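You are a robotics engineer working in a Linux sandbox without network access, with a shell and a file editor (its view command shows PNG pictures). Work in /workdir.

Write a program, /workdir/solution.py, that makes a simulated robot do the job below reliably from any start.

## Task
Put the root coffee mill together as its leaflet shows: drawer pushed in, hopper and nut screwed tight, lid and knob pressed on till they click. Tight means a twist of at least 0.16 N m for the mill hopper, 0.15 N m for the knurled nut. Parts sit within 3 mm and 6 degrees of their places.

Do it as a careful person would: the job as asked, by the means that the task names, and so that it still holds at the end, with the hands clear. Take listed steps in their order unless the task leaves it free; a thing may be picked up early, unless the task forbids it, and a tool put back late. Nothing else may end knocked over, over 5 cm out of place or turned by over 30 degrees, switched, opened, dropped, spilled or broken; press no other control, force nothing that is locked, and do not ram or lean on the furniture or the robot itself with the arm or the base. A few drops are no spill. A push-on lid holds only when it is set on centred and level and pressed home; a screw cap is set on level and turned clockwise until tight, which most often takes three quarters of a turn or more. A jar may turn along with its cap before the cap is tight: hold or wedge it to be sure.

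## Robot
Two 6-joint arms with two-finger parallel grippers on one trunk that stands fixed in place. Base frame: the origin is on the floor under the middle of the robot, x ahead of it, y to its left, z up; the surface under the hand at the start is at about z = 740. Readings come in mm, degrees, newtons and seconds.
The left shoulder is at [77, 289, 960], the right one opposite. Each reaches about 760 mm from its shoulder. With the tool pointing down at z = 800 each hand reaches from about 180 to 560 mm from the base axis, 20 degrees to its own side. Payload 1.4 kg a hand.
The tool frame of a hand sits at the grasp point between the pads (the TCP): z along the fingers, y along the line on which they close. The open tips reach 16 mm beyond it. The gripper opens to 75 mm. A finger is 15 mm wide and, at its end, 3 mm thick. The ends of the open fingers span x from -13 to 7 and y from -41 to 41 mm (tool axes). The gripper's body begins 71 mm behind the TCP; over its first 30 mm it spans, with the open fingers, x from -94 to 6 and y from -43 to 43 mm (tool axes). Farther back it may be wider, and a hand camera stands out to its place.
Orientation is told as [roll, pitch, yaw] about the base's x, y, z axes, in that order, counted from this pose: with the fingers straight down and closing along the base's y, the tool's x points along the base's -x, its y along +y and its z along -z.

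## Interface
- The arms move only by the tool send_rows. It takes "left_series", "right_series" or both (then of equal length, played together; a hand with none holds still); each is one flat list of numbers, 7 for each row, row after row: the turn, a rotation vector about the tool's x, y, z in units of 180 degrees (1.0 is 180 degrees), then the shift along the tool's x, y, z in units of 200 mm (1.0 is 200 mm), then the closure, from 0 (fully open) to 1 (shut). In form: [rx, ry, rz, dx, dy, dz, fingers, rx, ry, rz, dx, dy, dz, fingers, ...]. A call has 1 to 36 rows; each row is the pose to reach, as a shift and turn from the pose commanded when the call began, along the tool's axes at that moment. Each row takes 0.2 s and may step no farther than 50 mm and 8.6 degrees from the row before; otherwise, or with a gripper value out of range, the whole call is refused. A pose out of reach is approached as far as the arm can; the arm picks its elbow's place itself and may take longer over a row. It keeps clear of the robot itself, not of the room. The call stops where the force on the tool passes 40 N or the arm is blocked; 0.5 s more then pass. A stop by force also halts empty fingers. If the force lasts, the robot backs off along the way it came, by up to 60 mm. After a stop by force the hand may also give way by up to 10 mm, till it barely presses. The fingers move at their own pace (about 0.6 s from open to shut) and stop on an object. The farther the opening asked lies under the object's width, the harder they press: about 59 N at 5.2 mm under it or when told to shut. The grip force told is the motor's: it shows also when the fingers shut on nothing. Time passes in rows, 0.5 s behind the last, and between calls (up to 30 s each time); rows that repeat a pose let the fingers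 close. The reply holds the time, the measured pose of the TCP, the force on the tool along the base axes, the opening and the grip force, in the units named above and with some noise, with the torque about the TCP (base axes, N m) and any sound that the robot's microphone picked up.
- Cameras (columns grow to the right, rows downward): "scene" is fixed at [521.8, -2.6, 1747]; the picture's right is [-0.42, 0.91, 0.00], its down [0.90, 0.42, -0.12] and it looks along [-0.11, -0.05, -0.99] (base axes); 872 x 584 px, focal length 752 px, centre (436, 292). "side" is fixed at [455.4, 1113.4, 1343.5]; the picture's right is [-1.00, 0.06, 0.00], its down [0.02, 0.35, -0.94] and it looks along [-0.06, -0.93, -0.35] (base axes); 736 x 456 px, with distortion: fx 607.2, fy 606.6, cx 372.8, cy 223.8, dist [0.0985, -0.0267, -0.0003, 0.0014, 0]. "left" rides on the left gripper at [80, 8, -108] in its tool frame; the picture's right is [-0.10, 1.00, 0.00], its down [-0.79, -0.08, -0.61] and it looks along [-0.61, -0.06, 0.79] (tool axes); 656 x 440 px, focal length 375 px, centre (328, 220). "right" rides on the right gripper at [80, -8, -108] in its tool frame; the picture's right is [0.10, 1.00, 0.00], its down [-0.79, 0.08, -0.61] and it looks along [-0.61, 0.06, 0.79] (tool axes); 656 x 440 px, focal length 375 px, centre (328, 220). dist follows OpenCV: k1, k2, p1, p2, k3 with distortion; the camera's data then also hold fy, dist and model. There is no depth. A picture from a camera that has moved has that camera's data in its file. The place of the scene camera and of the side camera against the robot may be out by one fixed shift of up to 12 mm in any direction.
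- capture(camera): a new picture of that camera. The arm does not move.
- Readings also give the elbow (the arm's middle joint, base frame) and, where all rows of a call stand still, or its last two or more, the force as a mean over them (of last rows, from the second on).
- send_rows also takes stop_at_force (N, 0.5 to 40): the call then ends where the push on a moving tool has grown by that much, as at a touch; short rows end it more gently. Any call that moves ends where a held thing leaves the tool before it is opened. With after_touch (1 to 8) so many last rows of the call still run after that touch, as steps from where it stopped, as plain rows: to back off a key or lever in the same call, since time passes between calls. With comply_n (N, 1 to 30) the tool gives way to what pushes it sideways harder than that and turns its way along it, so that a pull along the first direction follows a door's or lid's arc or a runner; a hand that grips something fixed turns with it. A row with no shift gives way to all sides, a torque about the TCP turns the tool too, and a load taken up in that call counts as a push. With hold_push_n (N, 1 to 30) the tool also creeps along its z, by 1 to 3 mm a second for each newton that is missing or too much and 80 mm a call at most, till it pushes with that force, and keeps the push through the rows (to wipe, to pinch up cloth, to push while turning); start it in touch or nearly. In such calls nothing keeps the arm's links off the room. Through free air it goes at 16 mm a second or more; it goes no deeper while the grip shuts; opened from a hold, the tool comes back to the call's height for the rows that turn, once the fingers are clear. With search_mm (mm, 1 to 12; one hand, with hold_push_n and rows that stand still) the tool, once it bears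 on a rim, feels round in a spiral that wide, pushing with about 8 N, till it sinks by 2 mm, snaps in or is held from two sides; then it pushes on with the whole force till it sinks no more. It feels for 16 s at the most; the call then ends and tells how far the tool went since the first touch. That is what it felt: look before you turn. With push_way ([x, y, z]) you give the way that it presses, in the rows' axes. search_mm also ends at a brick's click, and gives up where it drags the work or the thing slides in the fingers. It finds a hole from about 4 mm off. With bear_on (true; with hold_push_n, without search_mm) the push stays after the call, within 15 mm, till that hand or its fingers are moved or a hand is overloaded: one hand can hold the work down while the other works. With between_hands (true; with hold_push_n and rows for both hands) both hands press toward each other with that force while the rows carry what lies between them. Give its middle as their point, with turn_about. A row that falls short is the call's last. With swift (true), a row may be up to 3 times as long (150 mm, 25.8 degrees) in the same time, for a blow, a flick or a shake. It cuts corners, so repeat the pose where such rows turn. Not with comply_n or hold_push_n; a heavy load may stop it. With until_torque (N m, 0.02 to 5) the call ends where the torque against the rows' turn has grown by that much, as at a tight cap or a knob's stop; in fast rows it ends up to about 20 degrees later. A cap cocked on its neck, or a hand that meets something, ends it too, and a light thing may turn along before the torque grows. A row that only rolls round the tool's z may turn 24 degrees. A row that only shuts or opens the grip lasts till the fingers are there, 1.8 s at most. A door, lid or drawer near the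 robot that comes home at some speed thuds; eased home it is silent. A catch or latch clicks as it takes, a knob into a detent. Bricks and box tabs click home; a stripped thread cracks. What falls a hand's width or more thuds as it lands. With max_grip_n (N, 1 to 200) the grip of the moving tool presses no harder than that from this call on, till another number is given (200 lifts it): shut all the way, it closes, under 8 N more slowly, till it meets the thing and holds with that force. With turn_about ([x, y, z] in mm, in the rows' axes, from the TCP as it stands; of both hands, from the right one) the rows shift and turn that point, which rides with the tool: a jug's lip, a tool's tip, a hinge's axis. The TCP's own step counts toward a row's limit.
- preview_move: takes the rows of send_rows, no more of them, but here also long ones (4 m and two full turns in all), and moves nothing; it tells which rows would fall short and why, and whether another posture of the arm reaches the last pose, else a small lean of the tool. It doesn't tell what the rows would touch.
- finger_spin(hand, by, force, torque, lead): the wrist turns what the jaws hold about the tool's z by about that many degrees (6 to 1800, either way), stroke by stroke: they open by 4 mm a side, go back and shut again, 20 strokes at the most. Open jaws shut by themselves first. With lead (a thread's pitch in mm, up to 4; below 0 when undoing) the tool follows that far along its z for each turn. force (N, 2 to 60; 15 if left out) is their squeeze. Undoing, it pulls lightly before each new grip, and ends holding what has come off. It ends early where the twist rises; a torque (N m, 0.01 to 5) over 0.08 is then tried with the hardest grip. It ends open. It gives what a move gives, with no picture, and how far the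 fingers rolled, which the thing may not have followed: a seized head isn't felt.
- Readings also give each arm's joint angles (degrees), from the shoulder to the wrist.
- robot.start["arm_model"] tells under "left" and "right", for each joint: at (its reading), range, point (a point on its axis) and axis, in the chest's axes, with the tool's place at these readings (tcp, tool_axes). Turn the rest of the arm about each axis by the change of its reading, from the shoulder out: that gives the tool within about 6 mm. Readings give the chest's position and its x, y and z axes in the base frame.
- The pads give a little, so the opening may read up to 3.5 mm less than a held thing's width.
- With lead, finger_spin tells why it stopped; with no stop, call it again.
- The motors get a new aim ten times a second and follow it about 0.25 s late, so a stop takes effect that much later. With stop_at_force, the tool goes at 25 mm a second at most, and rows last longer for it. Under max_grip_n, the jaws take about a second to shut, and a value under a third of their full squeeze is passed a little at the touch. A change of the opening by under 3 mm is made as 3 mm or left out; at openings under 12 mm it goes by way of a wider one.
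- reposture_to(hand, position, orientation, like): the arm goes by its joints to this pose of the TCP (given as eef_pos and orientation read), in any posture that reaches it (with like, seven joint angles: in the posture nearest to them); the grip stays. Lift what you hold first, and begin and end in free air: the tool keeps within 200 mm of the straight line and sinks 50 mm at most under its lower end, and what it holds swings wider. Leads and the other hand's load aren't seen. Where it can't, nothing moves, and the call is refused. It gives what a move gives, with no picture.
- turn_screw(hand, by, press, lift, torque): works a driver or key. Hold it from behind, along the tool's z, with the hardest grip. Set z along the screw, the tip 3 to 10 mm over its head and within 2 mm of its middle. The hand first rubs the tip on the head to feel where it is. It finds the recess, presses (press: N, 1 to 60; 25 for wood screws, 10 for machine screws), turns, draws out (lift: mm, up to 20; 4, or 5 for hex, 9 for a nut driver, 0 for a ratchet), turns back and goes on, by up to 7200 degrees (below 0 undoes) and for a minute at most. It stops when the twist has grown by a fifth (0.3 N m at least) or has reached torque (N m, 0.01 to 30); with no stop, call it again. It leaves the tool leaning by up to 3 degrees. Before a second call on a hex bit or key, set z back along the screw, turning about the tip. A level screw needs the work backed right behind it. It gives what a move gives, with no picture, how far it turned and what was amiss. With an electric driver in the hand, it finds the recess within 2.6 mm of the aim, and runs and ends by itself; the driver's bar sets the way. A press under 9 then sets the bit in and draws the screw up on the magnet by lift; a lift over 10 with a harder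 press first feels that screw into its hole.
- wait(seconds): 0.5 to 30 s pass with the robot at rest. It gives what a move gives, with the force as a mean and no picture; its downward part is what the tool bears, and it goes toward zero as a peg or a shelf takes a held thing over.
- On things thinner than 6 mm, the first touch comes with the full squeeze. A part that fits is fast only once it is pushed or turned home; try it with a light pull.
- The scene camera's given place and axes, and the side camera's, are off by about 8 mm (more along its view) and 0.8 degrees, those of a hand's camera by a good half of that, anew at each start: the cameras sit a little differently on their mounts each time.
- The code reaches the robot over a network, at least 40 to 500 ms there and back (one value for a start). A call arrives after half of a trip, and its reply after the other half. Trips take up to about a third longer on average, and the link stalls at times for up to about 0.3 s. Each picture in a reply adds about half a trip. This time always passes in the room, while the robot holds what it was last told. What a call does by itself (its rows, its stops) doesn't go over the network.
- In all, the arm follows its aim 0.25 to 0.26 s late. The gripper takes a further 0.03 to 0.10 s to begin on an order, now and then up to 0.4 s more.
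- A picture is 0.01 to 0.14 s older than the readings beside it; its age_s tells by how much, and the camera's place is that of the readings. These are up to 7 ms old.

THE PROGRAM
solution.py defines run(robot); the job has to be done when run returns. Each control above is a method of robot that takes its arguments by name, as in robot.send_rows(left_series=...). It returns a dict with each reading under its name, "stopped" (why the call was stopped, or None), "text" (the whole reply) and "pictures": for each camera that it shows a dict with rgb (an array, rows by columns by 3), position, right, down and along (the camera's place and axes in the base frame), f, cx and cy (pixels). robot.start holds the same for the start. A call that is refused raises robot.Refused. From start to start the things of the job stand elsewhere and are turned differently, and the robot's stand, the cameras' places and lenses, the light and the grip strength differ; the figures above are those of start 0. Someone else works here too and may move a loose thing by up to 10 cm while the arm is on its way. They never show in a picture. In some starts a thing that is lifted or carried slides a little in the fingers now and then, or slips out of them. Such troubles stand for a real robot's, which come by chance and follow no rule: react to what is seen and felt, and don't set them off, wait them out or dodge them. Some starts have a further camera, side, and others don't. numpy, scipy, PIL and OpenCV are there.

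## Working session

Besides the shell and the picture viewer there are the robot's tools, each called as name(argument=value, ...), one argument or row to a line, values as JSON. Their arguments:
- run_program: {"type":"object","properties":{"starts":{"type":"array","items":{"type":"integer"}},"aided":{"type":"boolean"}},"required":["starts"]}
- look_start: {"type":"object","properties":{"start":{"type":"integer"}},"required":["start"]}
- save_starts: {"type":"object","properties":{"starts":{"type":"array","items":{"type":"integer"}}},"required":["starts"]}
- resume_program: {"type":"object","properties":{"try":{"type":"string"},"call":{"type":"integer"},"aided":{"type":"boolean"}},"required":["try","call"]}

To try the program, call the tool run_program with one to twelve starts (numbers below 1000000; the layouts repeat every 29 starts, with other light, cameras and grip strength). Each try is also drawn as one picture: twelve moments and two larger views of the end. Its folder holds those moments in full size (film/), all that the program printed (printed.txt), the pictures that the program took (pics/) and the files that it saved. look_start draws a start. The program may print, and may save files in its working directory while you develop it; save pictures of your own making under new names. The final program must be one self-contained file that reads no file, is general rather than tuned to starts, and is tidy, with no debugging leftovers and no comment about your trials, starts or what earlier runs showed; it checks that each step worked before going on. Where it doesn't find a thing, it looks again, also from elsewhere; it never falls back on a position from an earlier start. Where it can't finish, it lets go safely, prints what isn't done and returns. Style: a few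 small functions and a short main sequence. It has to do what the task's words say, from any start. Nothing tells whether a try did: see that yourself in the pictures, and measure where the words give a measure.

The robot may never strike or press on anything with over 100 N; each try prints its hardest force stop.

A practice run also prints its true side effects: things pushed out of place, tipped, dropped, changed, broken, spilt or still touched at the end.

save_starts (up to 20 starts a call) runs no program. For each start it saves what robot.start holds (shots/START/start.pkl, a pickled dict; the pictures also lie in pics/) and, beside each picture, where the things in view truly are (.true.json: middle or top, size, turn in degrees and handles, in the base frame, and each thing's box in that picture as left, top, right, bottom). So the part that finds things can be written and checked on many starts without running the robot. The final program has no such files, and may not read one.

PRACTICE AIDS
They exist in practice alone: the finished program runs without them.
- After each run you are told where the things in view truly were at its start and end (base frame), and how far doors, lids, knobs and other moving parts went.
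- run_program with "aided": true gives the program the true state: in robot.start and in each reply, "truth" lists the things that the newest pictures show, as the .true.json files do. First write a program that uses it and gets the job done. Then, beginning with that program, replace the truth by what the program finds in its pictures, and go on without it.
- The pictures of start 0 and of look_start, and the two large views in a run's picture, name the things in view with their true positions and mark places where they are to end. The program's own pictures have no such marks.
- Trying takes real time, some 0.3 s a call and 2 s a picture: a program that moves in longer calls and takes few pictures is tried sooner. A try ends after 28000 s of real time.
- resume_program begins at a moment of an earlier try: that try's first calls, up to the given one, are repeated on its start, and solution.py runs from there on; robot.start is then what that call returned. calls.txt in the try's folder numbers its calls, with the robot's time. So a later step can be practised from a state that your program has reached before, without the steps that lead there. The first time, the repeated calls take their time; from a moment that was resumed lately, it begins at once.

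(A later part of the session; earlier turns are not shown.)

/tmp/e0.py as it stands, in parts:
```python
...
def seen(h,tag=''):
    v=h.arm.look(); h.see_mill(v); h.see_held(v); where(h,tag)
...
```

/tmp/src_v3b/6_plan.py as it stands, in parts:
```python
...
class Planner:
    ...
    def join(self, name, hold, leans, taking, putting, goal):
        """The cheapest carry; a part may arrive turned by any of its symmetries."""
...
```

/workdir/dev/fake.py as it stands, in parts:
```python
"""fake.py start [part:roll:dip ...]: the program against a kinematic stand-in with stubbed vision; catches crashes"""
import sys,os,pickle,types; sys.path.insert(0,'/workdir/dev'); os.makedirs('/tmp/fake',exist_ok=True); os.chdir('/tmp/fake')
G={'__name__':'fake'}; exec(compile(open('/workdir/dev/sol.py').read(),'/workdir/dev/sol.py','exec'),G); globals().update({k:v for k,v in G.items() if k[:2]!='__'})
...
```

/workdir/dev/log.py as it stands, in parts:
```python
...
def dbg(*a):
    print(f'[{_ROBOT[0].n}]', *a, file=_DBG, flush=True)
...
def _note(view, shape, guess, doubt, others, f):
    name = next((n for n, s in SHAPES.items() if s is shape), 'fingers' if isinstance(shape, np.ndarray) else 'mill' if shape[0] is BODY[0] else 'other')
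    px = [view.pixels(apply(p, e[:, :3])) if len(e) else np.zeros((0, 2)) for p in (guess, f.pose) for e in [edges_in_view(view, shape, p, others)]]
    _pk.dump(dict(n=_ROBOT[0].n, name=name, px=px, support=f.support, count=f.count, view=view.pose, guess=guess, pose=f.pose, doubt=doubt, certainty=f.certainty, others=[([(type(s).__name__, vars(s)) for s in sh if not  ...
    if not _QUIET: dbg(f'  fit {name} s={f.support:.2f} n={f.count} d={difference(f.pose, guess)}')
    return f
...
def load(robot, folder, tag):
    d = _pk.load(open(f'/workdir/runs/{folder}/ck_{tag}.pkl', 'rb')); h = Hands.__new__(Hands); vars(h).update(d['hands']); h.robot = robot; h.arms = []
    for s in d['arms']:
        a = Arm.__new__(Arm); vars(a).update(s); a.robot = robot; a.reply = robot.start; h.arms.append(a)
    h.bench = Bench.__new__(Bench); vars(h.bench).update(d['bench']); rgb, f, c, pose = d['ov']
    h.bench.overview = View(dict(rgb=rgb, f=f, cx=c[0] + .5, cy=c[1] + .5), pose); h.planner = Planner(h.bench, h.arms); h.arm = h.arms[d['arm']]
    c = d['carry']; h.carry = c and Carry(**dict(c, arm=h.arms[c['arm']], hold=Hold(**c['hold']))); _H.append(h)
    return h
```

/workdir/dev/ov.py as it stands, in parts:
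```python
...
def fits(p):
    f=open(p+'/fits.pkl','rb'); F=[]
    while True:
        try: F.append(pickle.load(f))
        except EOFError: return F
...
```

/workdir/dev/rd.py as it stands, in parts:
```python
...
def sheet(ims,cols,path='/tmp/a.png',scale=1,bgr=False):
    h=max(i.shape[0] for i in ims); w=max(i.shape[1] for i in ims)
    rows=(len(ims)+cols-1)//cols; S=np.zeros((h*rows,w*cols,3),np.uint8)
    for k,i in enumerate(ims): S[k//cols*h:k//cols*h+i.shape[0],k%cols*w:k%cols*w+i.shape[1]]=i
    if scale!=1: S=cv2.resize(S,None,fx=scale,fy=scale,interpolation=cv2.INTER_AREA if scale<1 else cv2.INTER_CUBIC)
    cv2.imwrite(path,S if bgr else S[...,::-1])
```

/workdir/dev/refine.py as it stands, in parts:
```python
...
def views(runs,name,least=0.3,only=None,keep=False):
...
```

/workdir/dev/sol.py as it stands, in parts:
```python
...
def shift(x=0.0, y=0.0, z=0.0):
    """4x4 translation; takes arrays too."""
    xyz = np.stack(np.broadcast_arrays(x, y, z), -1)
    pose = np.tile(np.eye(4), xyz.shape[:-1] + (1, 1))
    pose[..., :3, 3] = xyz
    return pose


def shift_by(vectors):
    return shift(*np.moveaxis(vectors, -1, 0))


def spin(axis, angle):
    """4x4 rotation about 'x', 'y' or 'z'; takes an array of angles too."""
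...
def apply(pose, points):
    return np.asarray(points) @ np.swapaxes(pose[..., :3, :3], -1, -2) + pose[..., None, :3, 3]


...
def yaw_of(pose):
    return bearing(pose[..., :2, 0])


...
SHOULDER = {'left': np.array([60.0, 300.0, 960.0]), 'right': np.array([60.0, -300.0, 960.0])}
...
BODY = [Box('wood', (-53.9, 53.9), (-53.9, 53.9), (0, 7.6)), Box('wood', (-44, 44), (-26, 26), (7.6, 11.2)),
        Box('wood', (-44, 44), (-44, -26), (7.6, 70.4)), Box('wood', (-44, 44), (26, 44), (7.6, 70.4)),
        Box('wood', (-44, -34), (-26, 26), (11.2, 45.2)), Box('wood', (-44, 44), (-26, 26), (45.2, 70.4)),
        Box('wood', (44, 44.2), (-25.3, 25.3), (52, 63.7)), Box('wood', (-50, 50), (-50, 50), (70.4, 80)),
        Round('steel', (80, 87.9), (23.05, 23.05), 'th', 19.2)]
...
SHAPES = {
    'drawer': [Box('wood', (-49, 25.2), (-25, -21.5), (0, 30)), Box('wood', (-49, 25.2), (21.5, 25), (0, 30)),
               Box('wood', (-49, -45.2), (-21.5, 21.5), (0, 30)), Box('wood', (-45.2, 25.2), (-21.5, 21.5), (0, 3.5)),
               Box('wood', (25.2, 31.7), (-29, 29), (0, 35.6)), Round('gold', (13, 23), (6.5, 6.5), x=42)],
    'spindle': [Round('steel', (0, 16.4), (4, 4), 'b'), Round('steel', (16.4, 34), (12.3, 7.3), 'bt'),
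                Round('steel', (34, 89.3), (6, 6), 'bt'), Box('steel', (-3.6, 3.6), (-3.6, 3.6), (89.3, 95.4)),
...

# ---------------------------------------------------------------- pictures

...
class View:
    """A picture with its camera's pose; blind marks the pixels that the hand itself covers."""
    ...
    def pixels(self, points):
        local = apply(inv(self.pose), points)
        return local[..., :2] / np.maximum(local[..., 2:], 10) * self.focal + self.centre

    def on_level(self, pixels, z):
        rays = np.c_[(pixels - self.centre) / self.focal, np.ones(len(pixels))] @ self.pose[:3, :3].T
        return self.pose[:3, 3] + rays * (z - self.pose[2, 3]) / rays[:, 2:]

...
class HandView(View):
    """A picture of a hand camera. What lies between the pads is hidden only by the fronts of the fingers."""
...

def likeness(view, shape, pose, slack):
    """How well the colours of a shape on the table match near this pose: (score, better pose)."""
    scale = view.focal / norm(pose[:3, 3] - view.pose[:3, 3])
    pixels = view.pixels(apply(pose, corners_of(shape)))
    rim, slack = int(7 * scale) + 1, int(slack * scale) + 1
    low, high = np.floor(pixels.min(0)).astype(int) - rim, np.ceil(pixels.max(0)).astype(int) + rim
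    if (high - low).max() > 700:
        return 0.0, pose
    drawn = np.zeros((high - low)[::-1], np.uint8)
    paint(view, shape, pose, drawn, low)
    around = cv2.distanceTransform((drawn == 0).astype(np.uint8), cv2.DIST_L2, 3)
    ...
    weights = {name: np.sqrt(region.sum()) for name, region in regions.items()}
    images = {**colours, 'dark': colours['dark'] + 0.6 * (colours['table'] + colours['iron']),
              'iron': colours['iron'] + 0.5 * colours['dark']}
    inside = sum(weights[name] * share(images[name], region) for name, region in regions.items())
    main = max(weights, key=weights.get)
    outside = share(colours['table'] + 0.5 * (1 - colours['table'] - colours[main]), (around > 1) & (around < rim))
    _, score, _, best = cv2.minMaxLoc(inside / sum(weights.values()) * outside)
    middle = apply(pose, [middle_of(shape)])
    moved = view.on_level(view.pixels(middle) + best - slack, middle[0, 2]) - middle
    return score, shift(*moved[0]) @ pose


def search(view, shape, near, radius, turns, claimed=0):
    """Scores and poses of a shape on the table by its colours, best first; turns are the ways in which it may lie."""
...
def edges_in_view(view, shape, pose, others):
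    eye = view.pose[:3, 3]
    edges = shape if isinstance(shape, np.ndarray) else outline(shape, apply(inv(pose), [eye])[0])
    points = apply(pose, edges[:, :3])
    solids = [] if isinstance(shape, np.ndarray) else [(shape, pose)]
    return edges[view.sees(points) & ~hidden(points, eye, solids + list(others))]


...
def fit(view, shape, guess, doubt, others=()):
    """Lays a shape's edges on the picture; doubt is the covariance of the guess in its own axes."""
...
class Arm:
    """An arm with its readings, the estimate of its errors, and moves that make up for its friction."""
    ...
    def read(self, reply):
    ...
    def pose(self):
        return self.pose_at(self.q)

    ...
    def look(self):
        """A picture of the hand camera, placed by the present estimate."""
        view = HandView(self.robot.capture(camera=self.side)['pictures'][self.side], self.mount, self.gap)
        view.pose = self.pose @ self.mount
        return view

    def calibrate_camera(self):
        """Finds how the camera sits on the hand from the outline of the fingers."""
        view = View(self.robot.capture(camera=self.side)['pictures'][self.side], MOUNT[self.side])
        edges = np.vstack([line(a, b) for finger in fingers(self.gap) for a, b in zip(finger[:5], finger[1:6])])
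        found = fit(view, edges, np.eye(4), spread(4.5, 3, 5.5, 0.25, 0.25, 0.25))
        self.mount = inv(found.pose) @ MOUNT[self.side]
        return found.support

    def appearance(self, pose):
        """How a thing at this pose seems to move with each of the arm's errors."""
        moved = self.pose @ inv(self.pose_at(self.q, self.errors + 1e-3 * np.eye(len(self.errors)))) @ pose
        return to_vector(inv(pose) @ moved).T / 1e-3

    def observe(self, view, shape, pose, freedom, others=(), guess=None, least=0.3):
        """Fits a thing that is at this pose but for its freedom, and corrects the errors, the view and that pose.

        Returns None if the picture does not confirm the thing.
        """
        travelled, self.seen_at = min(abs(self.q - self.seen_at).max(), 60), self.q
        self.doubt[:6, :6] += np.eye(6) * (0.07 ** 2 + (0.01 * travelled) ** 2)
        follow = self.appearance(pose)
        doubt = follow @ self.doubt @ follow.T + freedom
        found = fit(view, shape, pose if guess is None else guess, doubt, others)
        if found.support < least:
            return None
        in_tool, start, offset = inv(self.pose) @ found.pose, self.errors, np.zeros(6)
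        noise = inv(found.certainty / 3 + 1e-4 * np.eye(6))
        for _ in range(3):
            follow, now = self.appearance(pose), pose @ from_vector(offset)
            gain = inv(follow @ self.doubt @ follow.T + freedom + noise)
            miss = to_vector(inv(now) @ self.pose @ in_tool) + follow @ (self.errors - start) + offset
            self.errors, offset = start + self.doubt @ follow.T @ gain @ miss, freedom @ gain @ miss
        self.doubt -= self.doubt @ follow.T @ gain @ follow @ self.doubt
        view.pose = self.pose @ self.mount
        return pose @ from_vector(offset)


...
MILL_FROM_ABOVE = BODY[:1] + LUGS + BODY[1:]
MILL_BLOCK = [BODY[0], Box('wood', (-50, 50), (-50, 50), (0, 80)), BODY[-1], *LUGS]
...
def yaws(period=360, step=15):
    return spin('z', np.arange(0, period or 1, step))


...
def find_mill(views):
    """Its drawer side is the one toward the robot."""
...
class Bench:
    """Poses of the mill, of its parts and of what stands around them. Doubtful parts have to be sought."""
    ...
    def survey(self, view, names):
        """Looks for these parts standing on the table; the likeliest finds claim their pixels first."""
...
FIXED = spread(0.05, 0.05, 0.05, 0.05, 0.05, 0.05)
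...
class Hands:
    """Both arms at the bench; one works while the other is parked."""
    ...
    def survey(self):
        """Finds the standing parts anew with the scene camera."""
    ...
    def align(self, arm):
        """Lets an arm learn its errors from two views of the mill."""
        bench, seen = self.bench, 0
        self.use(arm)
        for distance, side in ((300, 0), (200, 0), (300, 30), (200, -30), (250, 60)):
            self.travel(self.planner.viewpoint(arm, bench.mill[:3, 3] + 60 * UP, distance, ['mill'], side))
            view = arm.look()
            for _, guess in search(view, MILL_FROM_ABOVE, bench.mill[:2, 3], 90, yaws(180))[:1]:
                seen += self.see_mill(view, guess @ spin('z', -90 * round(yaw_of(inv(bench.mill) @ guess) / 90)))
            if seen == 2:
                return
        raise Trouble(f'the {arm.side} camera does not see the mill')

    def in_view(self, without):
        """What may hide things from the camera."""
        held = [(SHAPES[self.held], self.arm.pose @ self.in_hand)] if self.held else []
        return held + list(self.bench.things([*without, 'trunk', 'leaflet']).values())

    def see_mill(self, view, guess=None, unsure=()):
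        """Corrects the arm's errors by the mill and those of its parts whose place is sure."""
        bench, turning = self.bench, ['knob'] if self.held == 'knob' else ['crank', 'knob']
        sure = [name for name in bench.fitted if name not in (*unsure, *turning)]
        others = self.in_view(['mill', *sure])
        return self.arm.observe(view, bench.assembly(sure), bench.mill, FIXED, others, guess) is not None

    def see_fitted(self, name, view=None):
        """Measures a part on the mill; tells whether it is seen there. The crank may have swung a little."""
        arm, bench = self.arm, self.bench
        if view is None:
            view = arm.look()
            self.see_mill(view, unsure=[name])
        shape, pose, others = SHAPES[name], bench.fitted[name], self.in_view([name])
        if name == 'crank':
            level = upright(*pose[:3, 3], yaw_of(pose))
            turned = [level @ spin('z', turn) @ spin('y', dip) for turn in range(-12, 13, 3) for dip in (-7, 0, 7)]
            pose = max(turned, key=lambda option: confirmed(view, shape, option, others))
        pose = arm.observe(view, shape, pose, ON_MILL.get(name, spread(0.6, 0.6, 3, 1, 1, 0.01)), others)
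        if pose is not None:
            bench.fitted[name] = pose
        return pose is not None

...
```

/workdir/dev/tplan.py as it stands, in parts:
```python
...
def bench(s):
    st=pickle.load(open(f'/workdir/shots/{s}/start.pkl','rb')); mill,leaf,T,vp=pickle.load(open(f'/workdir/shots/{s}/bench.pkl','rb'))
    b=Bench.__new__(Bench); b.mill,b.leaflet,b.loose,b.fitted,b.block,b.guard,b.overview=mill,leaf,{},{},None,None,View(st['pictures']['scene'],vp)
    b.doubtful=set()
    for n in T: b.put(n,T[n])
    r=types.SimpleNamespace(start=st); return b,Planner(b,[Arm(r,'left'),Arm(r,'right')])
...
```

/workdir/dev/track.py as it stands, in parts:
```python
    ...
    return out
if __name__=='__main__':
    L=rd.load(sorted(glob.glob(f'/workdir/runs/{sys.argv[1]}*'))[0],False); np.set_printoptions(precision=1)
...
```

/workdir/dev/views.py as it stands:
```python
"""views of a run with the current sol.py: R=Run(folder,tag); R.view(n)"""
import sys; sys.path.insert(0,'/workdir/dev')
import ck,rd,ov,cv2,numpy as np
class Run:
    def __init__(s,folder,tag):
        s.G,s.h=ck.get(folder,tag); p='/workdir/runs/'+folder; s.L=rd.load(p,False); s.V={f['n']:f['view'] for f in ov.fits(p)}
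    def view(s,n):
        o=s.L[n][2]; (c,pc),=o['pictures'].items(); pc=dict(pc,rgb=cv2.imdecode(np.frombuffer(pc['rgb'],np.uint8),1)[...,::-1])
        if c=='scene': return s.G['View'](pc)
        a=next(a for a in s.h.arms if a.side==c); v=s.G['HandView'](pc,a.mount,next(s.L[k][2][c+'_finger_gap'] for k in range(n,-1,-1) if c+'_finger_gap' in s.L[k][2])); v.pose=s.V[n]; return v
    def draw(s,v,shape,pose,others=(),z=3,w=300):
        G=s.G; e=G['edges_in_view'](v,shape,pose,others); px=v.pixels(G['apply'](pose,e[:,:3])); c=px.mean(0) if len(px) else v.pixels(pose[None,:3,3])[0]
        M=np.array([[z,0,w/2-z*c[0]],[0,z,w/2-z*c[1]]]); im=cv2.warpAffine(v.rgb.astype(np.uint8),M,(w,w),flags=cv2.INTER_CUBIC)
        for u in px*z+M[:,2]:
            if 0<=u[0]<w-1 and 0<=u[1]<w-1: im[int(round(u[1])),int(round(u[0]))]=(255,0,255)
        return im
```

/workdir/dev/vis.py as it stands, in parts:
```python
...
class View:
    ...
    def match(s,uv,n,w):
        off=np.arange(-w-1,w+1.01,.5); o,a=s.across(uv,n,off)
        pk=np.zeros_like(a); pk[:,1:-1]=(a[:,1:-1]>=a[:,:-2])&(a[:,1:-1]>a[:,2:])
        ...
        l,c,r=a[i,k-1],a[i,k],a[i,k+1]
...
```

```bash
cd /workdir; python3 dev/ov.py 036_start10 14 16 18 -k3; cp /tmp/a.png /tmp/b.png; python3 dev/ov.py 036_start11 13 15 17 -k3; python3 -c "
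import cv2,numpy as np
cv2.imwrite('/tmp/a.png',np.vstack([cv2.imread('/tmp/b.png'),cv2.imread('/tmp/a.png')]))"
```

```text
(no output)
```

View /tmp/a.png

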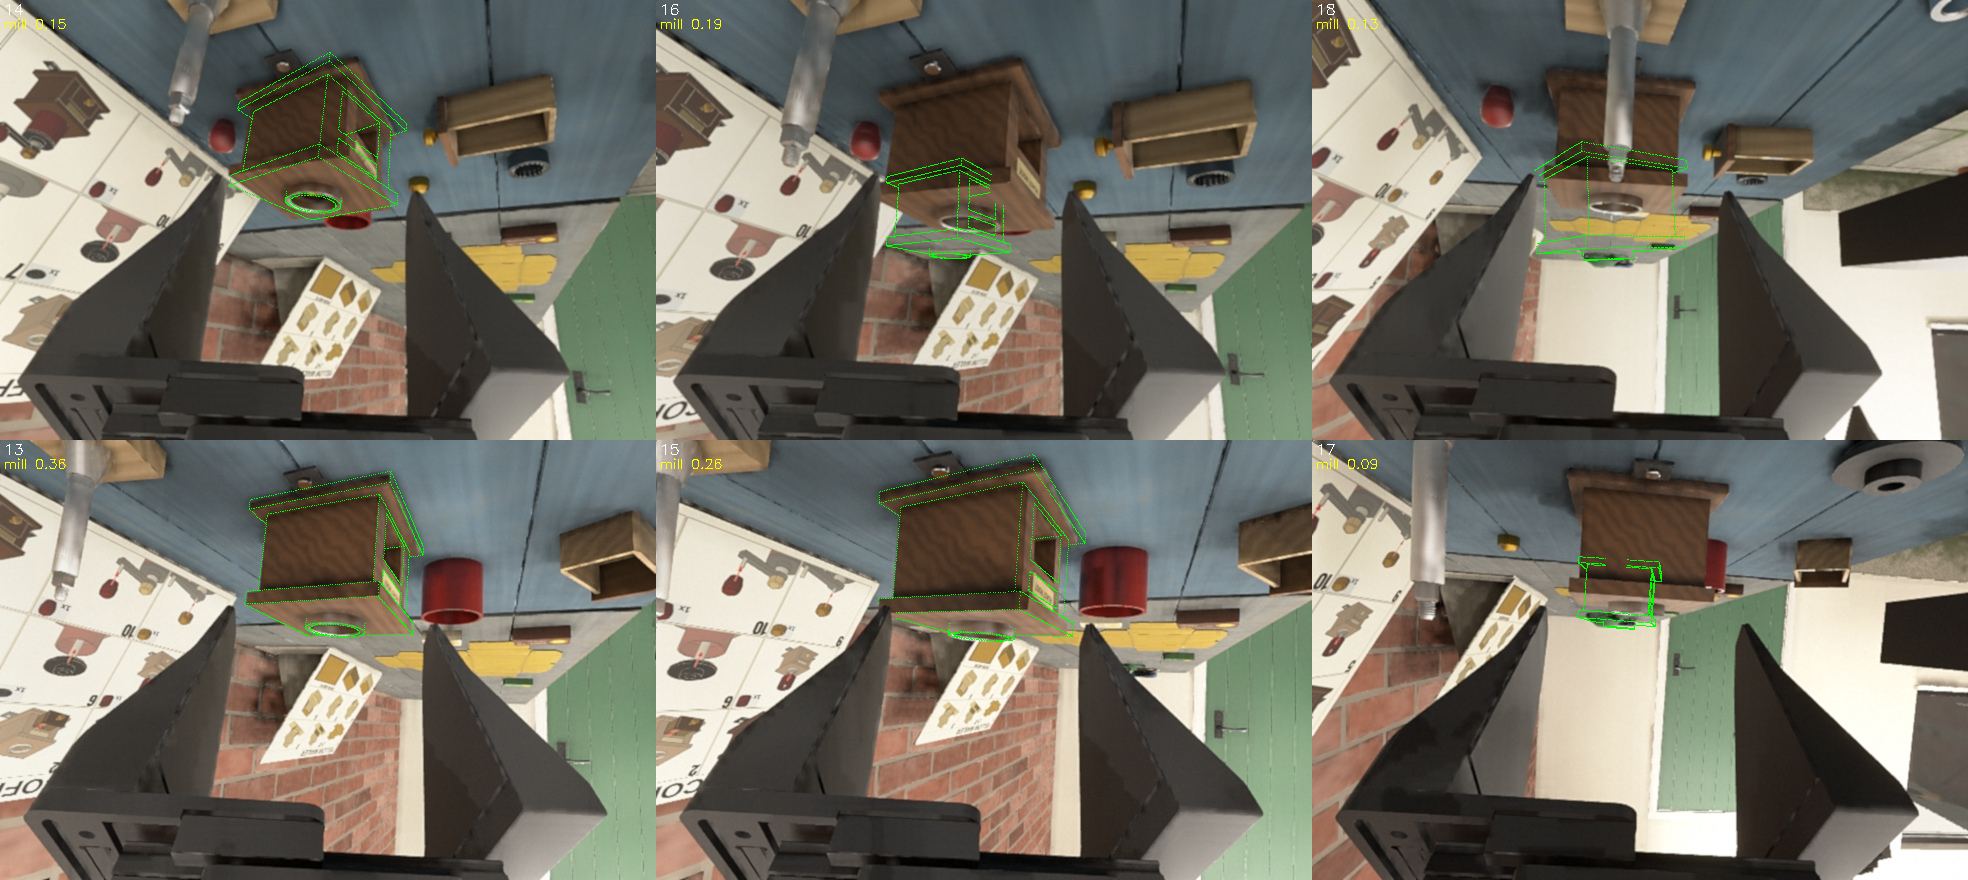

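```bash
cd /workdir; cat > /tmp/p.py <<'E'
import sys; sys.path.insert(0,'/tmp'); from e import sub
V='/workdir/src/3_vision.py'
sub(V,'''    def on_level(self, pixels, z):
        rays = np.c_[(pixels - self.centre) / self.focal, np.ones(len(pixels))] @ self.pose[:3, :3].T
        return''','''    def rays(self, pixels):
        rays = np.c_[(pixels - self.centre) / self.focal, np.ones(len(pixels))] @ self.pose[:3, :3].T
        return rays / norm(rays, axis=1, keepdims=True)

    def on_level(self, pixels, z):
        rays = self.rays(pixels)
        return''')
sub(V,'''def likeness(view, shape, pose, slack):
    """How well the colours of a shape on the table match near this pose: (score, better pose)."""
''','''def likeness(view, shape, pose, slack, level=True):
    """How well a shape's colours match near this pose: (score, better pose), moved level or across the view."""
''')
sub(V,'''    moved = view.on_level(view.pixels(middle) + best - slack, middle[0, 2]) - middle
    return score, shift(*moved[0]) @ pose''','''    pixel, eye = view.pixels(middle) + best - slack, view.pose[:3, 3]
    place = view.on_level(pixel, middle[0, 2]) if level else eye + view.rays(pixel) * norm(middle - eye)
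    return score, shift_by((place - middle)[0]) @ pose''')
E
python3 /tmp/p.py; dev/build.sh dev/log.py
cat > dev/t_align.py <<'E'
"""t_align.py runs: the first alignment views again"""
import sys,types; sys.path.insert(0,'/workdir/dev')
from sol import *; import sol,rd,ov
ims=[]
for run in sys.argv[1:]:
    L=rd.load('/workdir/runs/'+run,False)[:24]
    def pic(n):
        (c,pc),=L[n][2]['pictures'].items(); return c,dict(pc,rgb=cv2.imdecode(np.frombuffer(pc['rgb'],np.uint8),1)[...,::-1])
    cur=[0]; R=types.SimpleNamespace(start=L[0][2],capture=lambda camera:dict(pictures={camera:pic(cur[0])[1]}))
    A={s:Arm(R,s) for s in SHOULDER}; h=Hands.__new__(Hands); h.held=None; seen={'left':0,'right':0}; out={'left':'','right':''}; b=None
    for n in range(1,len(L)):
        if L[n][0]!='capture':
            for a in A.values(): a.read(L[n][2])
            continue
        cur[0]=n; c,pc=pic(n)
        if c=='scene':
            if b: break
            v=View(pc); b=h.bench=Bench(v,find_mill([v])); b.survey(v,list(SHAPES)); continue
        if b is None: A[c].calibrate_camera(); continue
        if c=='left' and out['right']: break
        h.arm=a=A[c]; v=a.look(); sup=[]; f0=sol.fit
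        def spy(*x,**k): f=f0(*x,**k); sup.append(f); return f
        sol.fit=spy; before=v.pose; ok=h.see_mill_anew(v); sol.fit=f0; seen[c]+=ok
        out[c]+=' ['+' '.join(f'{f.support:.2f}' for f in sup)+f']{"+" if ok else "-"}{norm((sup[-1].pose-b.mill)[:3,3]):.0f}'
        if c=='right' and len(ims)<12 and out[c].count('[')<4:
            im=v.rgb.astype(np.uint8).copy(); e=edges_in_view(v,BODY,b.mill,[])
            for u in v.pixels(apply(b.mill,e[:,:3])).astype(int):
                if 0<=u[0]<656 and 0<=u[1]<440: im[u[1],u[0]]=(0,255,0)
            ims.append(im[:260,130:520])
    print(run,out['left'],'|',out['right'],np.round(A['right'].errors,1),flush=True)
rd.sheet(ims,3)
E
cat > /tmp/p.py <<'E'
import sys; sys.path.insert(0,'/tmp'); from e import sub
H='/workdir/src/7_hands.py'
sub(H,'''            view = arm.look()
            for _, guess in search(view, MILL_FROM_ABOVE, bench.mill[:2, 3], 90, yaws(180))[:1]:
                seen += self.see_mill(view, guess @ spin('z', -90 * round(yaw_of(inv(bench.mill) @ guess) / 90)))
''','''            seen += self.see_mill_anew(arm.look())
''')
sub(H,'''    def see_fitted(self''','''    def see_mill_anew(self, view):
        """As see_mill, for an arm that may be far from where it is thought to be: the mill's colours lead to it."""
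        mill, others = self.bench.mill, self.in_view(['mill'])
        guesses = [mill] + [likeness(view, MILL_BLOCK, mill @ spin('z', turn), 70, False)[1] for turn in (-6, 0, 6)]
        doubt = self.arm.doubt_of(mill) + FIXED
        return self.see_mill(view, max((fit(view, BODY, guess, doubt, others) for guess in guesses), key=merit).pose)

    def see_fitted(self''')
A='/workdir/src/4_arm.py'
sub(A,'''    def observe(self''','''    def doubt_of(self, pose):
        follow = self.appearance(pose)
        return follow @ self.doubt @ follow.T

    def observe(self''')
sub(A,'''        follow = self.appearance(pose)
        doubt = follow @ self.doubt @ follow.T + freedom
        found = fit(view, shape, pose if guess is None else guess, doubt, others)
''','''        found = fit(view, shape, pose if guess is None else guess, self.doubt_of(pose) + freedom, others)
''')
E
python3 /tmp/p.py; dev/build.sh dev/log.py; export OMP_NUM_THREADS=1; time python3 dev/t_align.py 036_start10 036_start11 036_start15 036_start24 036_start26 036_start27 035_start13 035_start18 035_start21
```

```text
036_start10  [0.60 0.60 0.60 0.60 0.60]+14 [0.58 0.22 0.58 0.22 0.59]+3 |  [0.49 0.26 0.46 0.38 0.49]+33 [0.45 0.23 0.46 0.23 0.46]+1 [0.41 0.27 0.43 0.25 0.44]+2 [0.42 0.20 0.43 0.19 0.43]+4 [0.38 0.20 0.38 0.17 0.38]+1 [ 0.7  0.4  0.8  1.9 -1.1 -0.4 -4.3 -5.5  0.4]
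036_start11  [0.51 0.61 0.61 0.61 0.61]+7 [0.63 0.28 0.63 0.28 0.63]+0 |  [0.49 0.49 0.49 0.38 0.49]+21 [0.42 0.24 0.42 0.19 0.43]+1 [0.38 0.29 0.36 0.25 0.45]+3 [0.14 0.25 0.43 0.19 0.44]+5 [0.39 0.25 0.40 0.23 0.48]+3 [-0.   0.4  0.7  1.1  0.7 -1.  16.9  0.6 -0.6]
036_start15  [0.50 0.50 0.50 0.50 0.50]+17 [0.49 0.23 0.49 0.24 0.49]+1 |  [0.50 0.50 0.50 0.33 0.50]+16 [0.47 0.26 0.47 0.25 0.47]+2 [0.51 0.25 0.51 0.24 0.52]+1 [0.53 0.36 0.53 0.30 0.53]+3 [0.46 0.29 0.44 0.28 0.48]+2 [  0.5   0.2  -0.2  -0.6  -2.1  -1.6  -0.7 -11.8  -1.2]
036_start24  [0.57 0.57 0.57 0.40 0.57]+15 [0.58 0.19 0.58 0.20 0.58]+0 |  [0.60 0.61 0.60 0.60 0.60]+4 [0.58 0.25 0.58 0.25 0.58]+2 [0.34 0.20 0.15 0.21 0.42]+3 [0.00 0.00 0.00 0.00 0.00]-0 [-0.5  0.2 -0.1 -1.5  0.8 -2.8 -6.4 -5.7  0.8]
036_start26  [0.57 0.57 0.57 0.57 0.57]+25 [0.52 0.20 0.52 0.21 0.52]+1 |  [0.52 0.52 0.52 0.37 0.52]+20 [0.47 0.23 0.48 0.22 0.48]+3 [  0.1   0.5  -0.3   0.6  -0.2  -2.9 -16.5   0.7   1.3]
036_start27  [0.56 0.56 0.56 0.56 0.56]+18 [0.46 0.21 0.46 0.20 0.46]+1 |  [0.55 0.55 0.55 0.55 0.55]+15 [0.54 0.20 0.54 0.21 0.55]+1 [-0.1  0.5 -0.9 -0.8 -1.1  0.7 -4.2 16.1  0.5]
035_start13  [0.43 0.61 0.61 0.61 0.61]+44 [0.63 0.18 0.63 0.22 0.63]+2 |  [0.47 0.53 0.53 0.42 0.53]+36 [0.51 0.26 0.51 0.21 0.52]+3 [ 0.3 -0.2  0.7 -1.7 -0.3  0.2 -6.3 30.5  1.7]
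035_start18  [0.50 0.50 0.50 0.50 0.50]+16 [0.50 0.21 0.51 0.16 0.51]+3 |  [0.55 0.56 0.55 0.55 0.55]+8 [0.52 0.30 0.52 0.24 0.52]+1 [-0.2 -0.3  1.  -0.9 -0.3  0.1 -3.3 -5.1  2.2]
035_start21  [0.63 0.63 0.63 0.63 0.63]+9 [0.55 0.21 0.55 0.18 0.56]+1 |  [0.41 0.41 0.41 0.36 0.56]+35 [0.54 0.23 0.54 0.21 0.54]+3 [0.41 0.19 0.40 0.23 0.42]+5 [0.00 0.00 0.00 0.00 0.00]-0 [-0.7  0.7  1.3  4.4 -0.8 -3.2 14.7  0.7  4. ]
real	2m7.459s
user	2m7.990s
sys	0m1.303s
```

View /tmp/a.png

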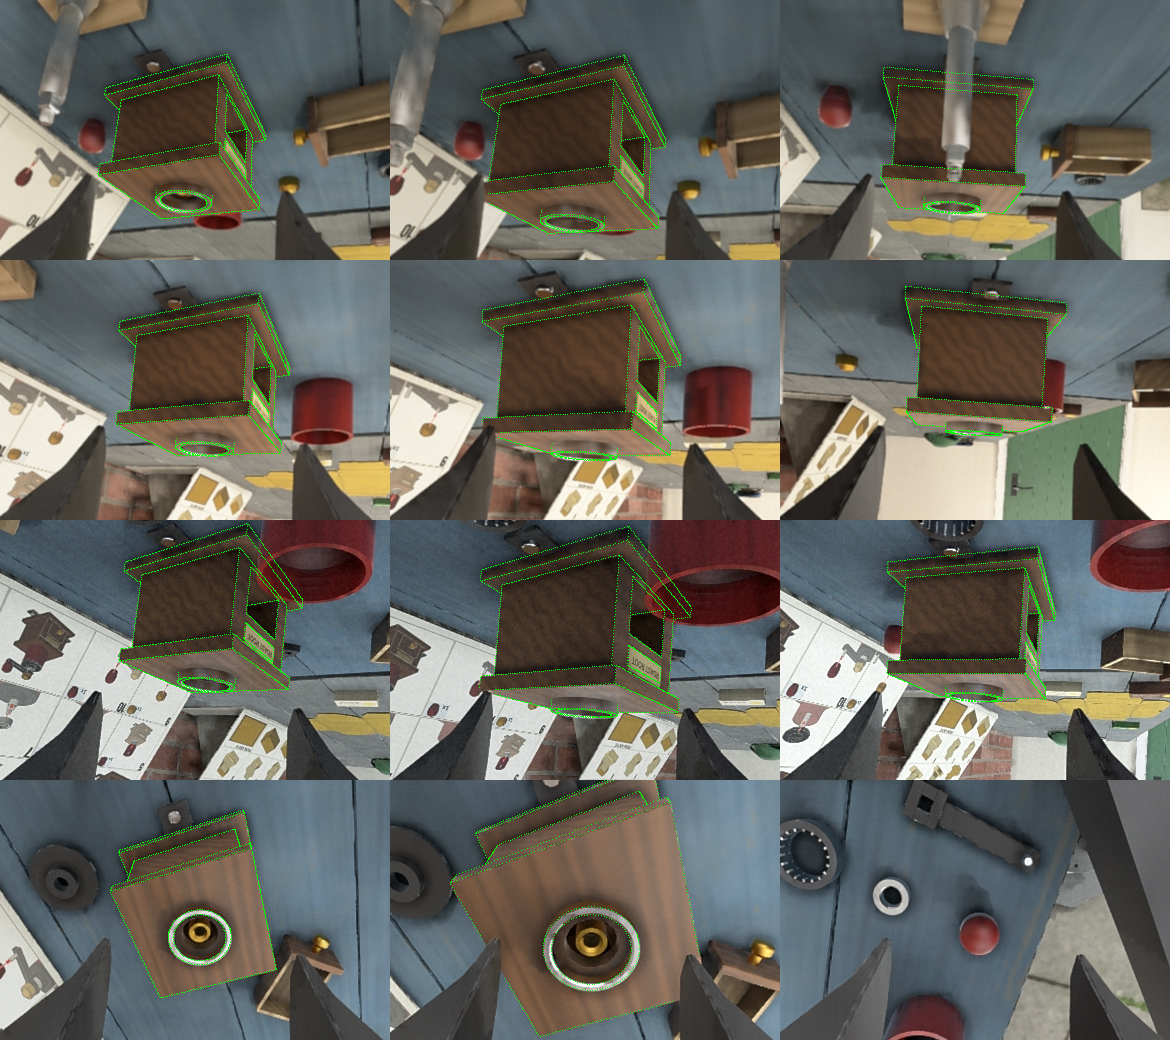

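```bash
cd /workdir; cat dev/t_exam.py dev/drop.py; for s in 24 26 27 3 12; do echo $s $(grep -c EXAM runs/036_start$s/dbg.txt) $(grep -c "EXAM.*True" runs/036_start$s/dbg.txt); grep -i "ok\|FAILED" runs/036_start$s/printed.txt | tr '\n' ';' | cut -c1-400; echo; done; grep -m3 " TRUE " runs/036_start24/dbg.txt
```

```text
from views import *
R=Run('035_start13','2'); globals().update({k:v for k,v in R.G.items() if k[:2]!='__'})
b=R.h.bench; name='burr'; shape=SHAPES[name]; b.doubtful.add(name); ims=[]
for (n1,n2),place in (((117,119),(440,-214,760)),((123,125),(430,-216,748)),((131,133),(157,-39,759))):
    place=np.array(place,float); options=None
    for n in (n1,n2):
        if n not in R.V: print('no',n); break
        view=R.view(n)
        if options is None:
            found=search(view,shape,place,40,stances(name),b.claimed(view)); print(n,[(round(s,2),round(tilt_of(p))) for s,p in found])
            place=centre(name,found[0][1]); guesses=[likeness(view,shape,pose,10) for pose in resting(shape,place,stances(name))]
            options=[(0,pose,0) for _,pose in sorted(guesses,key=first,reverse=True)[:24]]
        tried,options=options,[]
        for score,pose,_ in tried:
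            found=fit(view,shape,pose,tumbling(name,pose,3,9 if n==n1 else 3))
            level=centre(name,resting(shape,place,found.pose))[2]
            pose=resting(shape,view.on_level(view.pixels(centre(name,found.pose)[None]),level)[0],found.pose)
            options.append((score+merit(found)*(1.15 if stands(pose) else 1),pose,found.support))
        options=sorted(options,key=first,reverse=True)[:10]
        print(n,[(round(s),round(tilt_of(p)),round(u,2),round(likeness(view,shape,p,2)[0],2)) for s,p,u in options[:5]])
        ims.append(R.draw(view,shape,options[0][1]))
rd.sheet(ims,6)

_KEY = {'drawer': 'mill drawer', 'spindle': 'burr spindle', 'burr': 'ring burr', 'hopper': 'mill hopper', 'lid': 'hopper lid', 'spacer': 'spacer ring', 'crank': 'mill crank', 'nut': 'knurled nut', 'knob': 'crank knob'}
_TRUTH = {}
def _keep(r, s, name, kw, out):
    t = out.get('truth') or []; t = t['things'] if isinstance(t, dict) else t
    _TRUTH.update({x['name']: dict(x, n=s.n) for x in t})
_wrap(_Log, '_put', after=_keep)
def _true(name): dbg('   TRUE', name, {k: v for k, v in _TRUTH.get(_KEY[name], {}).items() if k not in ('name', 'box', 'handles')})
_wrap(Hands, 'examine', after=lambda r, h, name, g: _true(name))
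_DROP = set(); _RND = []
_carry_to = Hands.carry_to
def _dropping(h, goal):
    name, arm, rnd = h.held, h.arm, _RND[0]
    if name not in _DROP or not h.carry.fits: return _carry_to(h, goal)
    _DROP.remove(name)
    here = arm.pose; z = rnd.uniform(50, 130)
    for k in range(40):
        T = shift(*rnd.normal(0, 15, 2), z) @ here @ spin('y', rnd.choice([-1, 1]) * rnd.uniform(25, 60) * (1 - k / 45))
        if room_to_limits(arm.joints_for(T)) > 4 and min(h.bench.room(T[None], hand_points(75, arm.mount)).values()) > 15: break
    else: T = shift(z=z) @ here
    h.travel(T); dbg('DROP', name, round(z), 'tilt', round(tilt_of(arm.pose @ h.in_hand)), (arm.pose @ h.in_hand)[:3, 3])
    arm.set_gap(h.carry.hold.opening); arm.set_gap(0)
    raise Trouble('dropped')
Hands.carry_to = _dropping
def _trial(h, name):
    fetch(h, name); dbg('FETCHED', name, h.locate()[:3, 3].round())
    if name == 'spindle': lower(h, name); leave(h, name); check(h, name)
    else:
        goals = h.origin @ twins(name); h.put_down(goals[h.planner.rate_held(name, h.arm, h.carry.hold, goals @ inv(h.in_hand)).argmin()])
def _run(robot):
    h = Hands(robot); _RND.append(np.random.default_rng(int(abs(robot.start['left_eef_pos'][0]) * 10))); _H.append(h)
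    h.planner.hemmed_in = lambda name: False
    for k, name in enumerate(('knob', 'nut', 'burr', 'hopper', 'lid', 'crank', 'spacer', 'drawer', 'spindle')):
        _DROP.add(name); dbg(f't={robot.t:.0f} STEP', name); ok = False
        for count in range(5):
            try:
                if count: h.recover()
                if count == 1: save(h, name); dbg('SAVED', name)
                _trial(h, name); ok = True; break
            except (Trouble, robot.Refused) as e:
                dbg('FAIL', name, e); h.arm.mishaps.append(h.arm.pose)
        print(name, 'ok' if ok else 'FAILED', count, end='; ')
        if not ok:
            with suppress(Trouble): h.recover()
            h.bench.doubtful.discard(name)
    h.withdraw()
24 83 47
knob ok 1; nut FAILED 4; burr ok 1; hopper ok 1; lid FAILED 4; crank FAILED 4; spacer ok 1; drawer ok 1; spindle ok 2; ;

26 89 59
knob ok 1; nut ok 1; burr ok 1; hopper ok 1; lid ok 2; crank ok 1; spacer FAILED 4; drawer FAILED 4; spindle ok 4; ;

27 38 28
knob ok 1; nut ok 1; burr ok 1; hopper ok 1; lid ok 1; crank ok 1; spacer ok 3; drawer FAILED 4; spindle ok 2; ;

3 69 41
knob ok 4; nut ok 1; burr FAILED 4; hopper FAILED 4; lid FAILED 4; crank ok 1; spacer ok 1; drawer ok 3; spindle FAILED 4; ;

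12 138 130
knob ok 1; nut ok 4; burr ok 1; hopper FAILED 4; lid FAILED 4; crank ok 2; spacer ok 1; drawer ok 1; spindle ok 1; ;

[42]    TRUE knob {'centre': [245.0, -82.0, 753.0], 'size': [25.0, 25.0, 29.0], 'yaw': -127.0, 'tilt': 90, 'foot_top_z': [735.0, 770.0], 'n': 42}
[69]    TRUE knob {'centre': [339.0, 98.0, 752.0], 'size': [25.0, 25.0, 29.0], 'yaw': -43.0, 'tilt': 90, 'foot_top_z': [737.0, 767.0], 'n': 69}
[96]    TRUE knob {'centre': [393.0, 53.0, 754.0], 'size': [25.0, 25.0, 29.0], 'yaw': 45.0, 'tilt': 0, 'foot_top_z': [740.0, 769.0], 'n': 96}
```

```bash
cd /workdir; cat > dev/mkexam.py <<'E'
import re,pickle,ast; from views import *
D=[]; cnt={}
for run in ['036_start%d'%s for s in (24,26,27,3,12)]:
    R=Run(run,'knob'); F={}
    for f in ov.fits('/workdir/runs/'+run): F.setdefault(f['n'],[]).append(f)
    lines=open(f'/workdir/runs/{run}/dbg.txt').read().split('\n')
    for a,b in zip(lines,lines[1:]):
        m=re.match(r'\[(\d+)\]\s+EXAM (\w+) (\w+) \[(.*?)\] -> \[(.*?)\] tilt (\d+)',a)
        if not m: continue
        n,name,ok=int(m[1]),m[2],m[3]=='True'; guess=np.array(m[4].split(),float); got=np.array(m[5].split(),float); t=ast.literal_eval(b[b.index('{'):])
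        if not t or not any(f['name']==name for f in F.get(n,[])): continue
        n1=max(k for k in F if k<n)
        if not any(f['name']==name for f in F[n1]): continue
        near=norm=np.linalg.norm((np.array(t['centre'])-got)[:2])<45
        if near and t['n']<n1: continue
        key=(run,name,tuple(np.round(np.array(t['centre'] if near else guess)/8)),t.get('tilt',0) if near else -1); cnt[key]=cnt.get(key,0)+1
        if cnt[key]>1: continue
        vs=[]
        for k in (n1,n):
            f=next(f for f in F[k] if f['name']==name); R.V[k]=f['view']; v=R.view(k); (c,pc),=R.L[k][2]['pictures'].items()
            vs.append(dict(pc=pc,mount=v.mount,gap=v.gap,pose=v.pose,others=f['others'],n=k))
        D.append(dict(run=run,name=name,guess=guess,ok=ok,got=got,tilt=int(m[6]),true=t if near else None,views=vs))
pickle.dump(D,open('/workdir/dev/exam.pkl','wb'))
from collections import Counter
print(len(D)); 
for name in R.G['SHAPES']: print(name,sorted((d['true'].get('tilt',0),d['tilt'] if d['ok'] else -1) for d in D if d['name']==name and d['true']),'neg',[d['ok'] for d in D if d['name']==name and not d['true']])
E
cd dev; time python3 mkexam.py
```

```text
151
drawer [(0, 0), (0, 0), (0, 0), (90, 89), (90, 89), (175, 174), (175, 175), (175, 176), (175, 176), (180, 180)] neg [True, True, True]
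spindle [(73, 71), (95, 88), (95, 93), (95, 93), (95, 94), (100, -1)] neg [True, True, False, False, True, False, False, False, False, True, False, False, False, False, False, False, False, False, False, False]
burr [(0, 0), (0, 0), (0, 0), (0, 0), (90, 92), (169, 0), (180, 0), (180, 0), (180, 0)] neg [True]
hopper [(0, 0), (0, 0), (0, 0), (180, 175)] neg []
lid [(0, 0), (0, 0), (0, 0), (12, 0), (158, 152), (180, 175), (180, 175), (180, 176), (180, 177), (180, 178), (180, 178), (180, 179), (180, 179), (180, 179), (180, 179)] neg [True, True, True, True, True]
spacer [(0, -1), (0, -1), (180, 0)] neg [True, False, True, True, True, True, False, True, True, True, True, True, False, True, True]
crank [(0, 0), (0, 0), (0, 0), (0, 0), (90, -1), (90, 90), (90, 90), (90, 91), (90, 92), (90, 151)] neg [False, False, False, False, False, True, True, True, True, True, True, True, False, False, False, False, True, True, True, True, True, True, True, True, False, True]
nut [(0, 0), (0, 0), (0, 0), (0, 0), (0, 0), (90, 90), (90, 90), (90, 93), (147, 145), (180, 179)] neg []
knob [(0, 0), (0, 0), (0, 0), (0, 0), (0, 0), (74, 71), (74, 78), (90, 85), (90, 87), (90, 88), (90, 90), (145, 146), (180, 0), (180, 0)] neg []
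real	0m11.368s
user	0m10.689s
sys	0m0.833s
```

```bash
cd /workdir/dev; cat > t_exam.py <<'E'
"""t_exam.py [names] [-neg|-pos|-bad]: the recorded examinations with the current sol.py"""
import sys,pickle,types; sys.path.insert(0,'/workdir/dev')
from sol import *; import sol,rd,views
D=pickle.load(open('/workdir/dev/exam.pkl','rb'))
def view(v):
    pc=dict(v['pc'],rgb=cv2.imdecode(np.frombuffer(v['pc']['rgb'],np.uint8),1)[...,::-1]); w=HandView(pc,v['mount'],v['gap']); w.pose=v['pose']; return w
def others(v): return [([getattr(sol,k)(**a) for k,a in sh],p) for sh,p in v['others']]
R=types.SimpleNamespace(G=vars(sol)); draw=lambda *a,**k:views.Run.draw(R,*a,**k)
def crop(v,p,w=150,z=1.3):
    c=v.pixels(np.array([p],float))[0]; M=np.array([[z,0,w/2-z*c[0]],[0,z,w/2-z*c[1]]]); return cv2.warpAffine(v.rgb.astype(np.uint8),M,(w,w),flags=cv2.INTER_CUBIC)
if __name__=='__main__':
    ims=[]
    for i,d in enumerate(D):
        bad=d['ok'] and not d['true'] or d['true'] and (not d['ok'] or d['name'] in('knob','crank') and abs(d['tilt']-d['true'].get('tilt',0))>20)
        if bad:
            im=crop(view(d['views'][1]),d['got']); cv2.putText(im,f"{i} {d['name']} {d['tilt']} {d['true'].get('tilt',0) if d['true'] else ''}",(2,12),0,0.4,(255,255,0),1); ims.append(im)
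    rd.sheet(ims,10)
E
python3 t_exam.py
```

```text
(no output)
```

View /tmp/a.png

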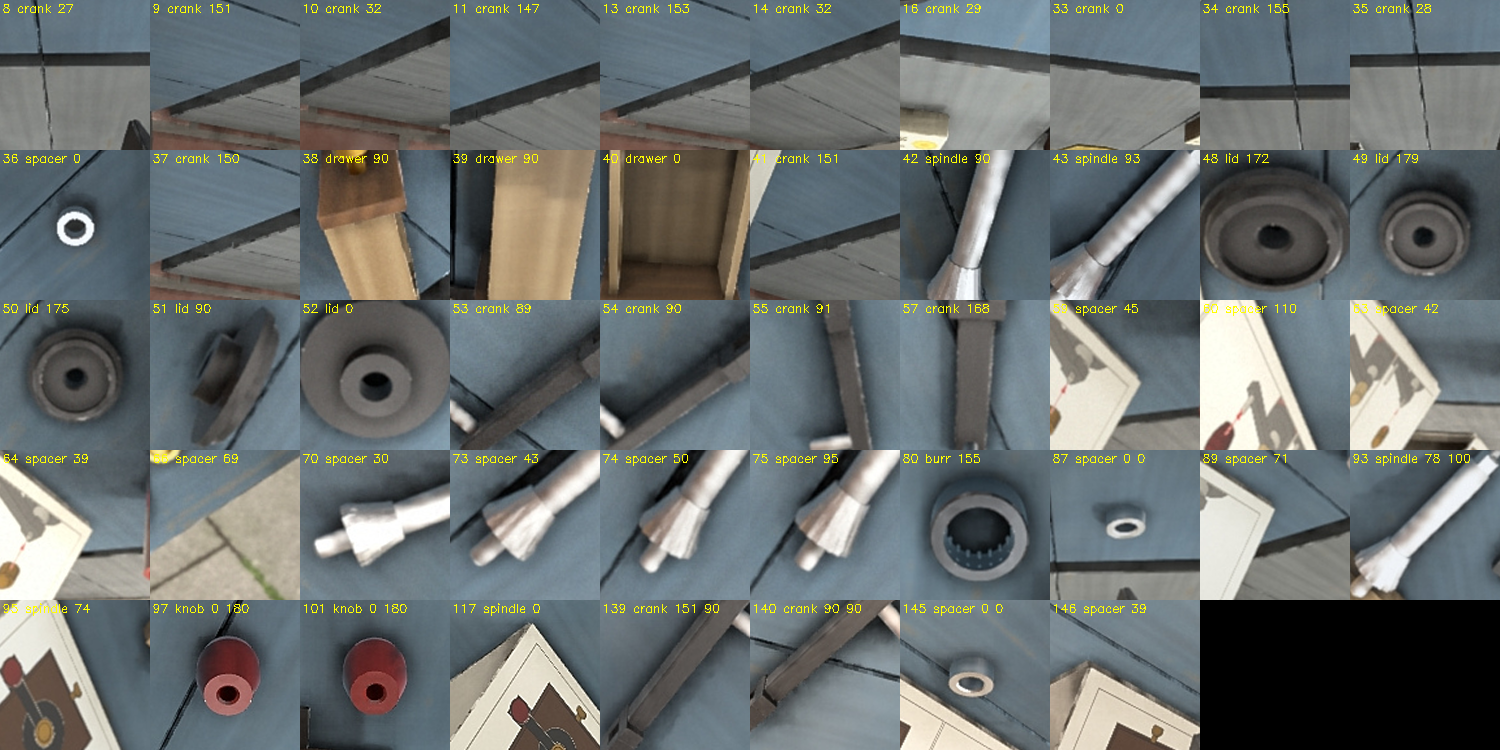

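```bash
cd /workdir/dev; python3 - <<'E'
from t_exam import *
ims=[]
for i,d in enumerate(D):
    if d['name']=='burr':
        for v in d['views']:
            im=crop(view(v),d['got'],190,2); cv2.putText(im,f"{i} {d['tilt']} {d['true'].get('tilt',0) if d['true'] else ''}",(2,12),0,0.4,(255,255,0),1); ims.append(im)
rd.sheet(ims,8)
E
```

```text
(no output)
```

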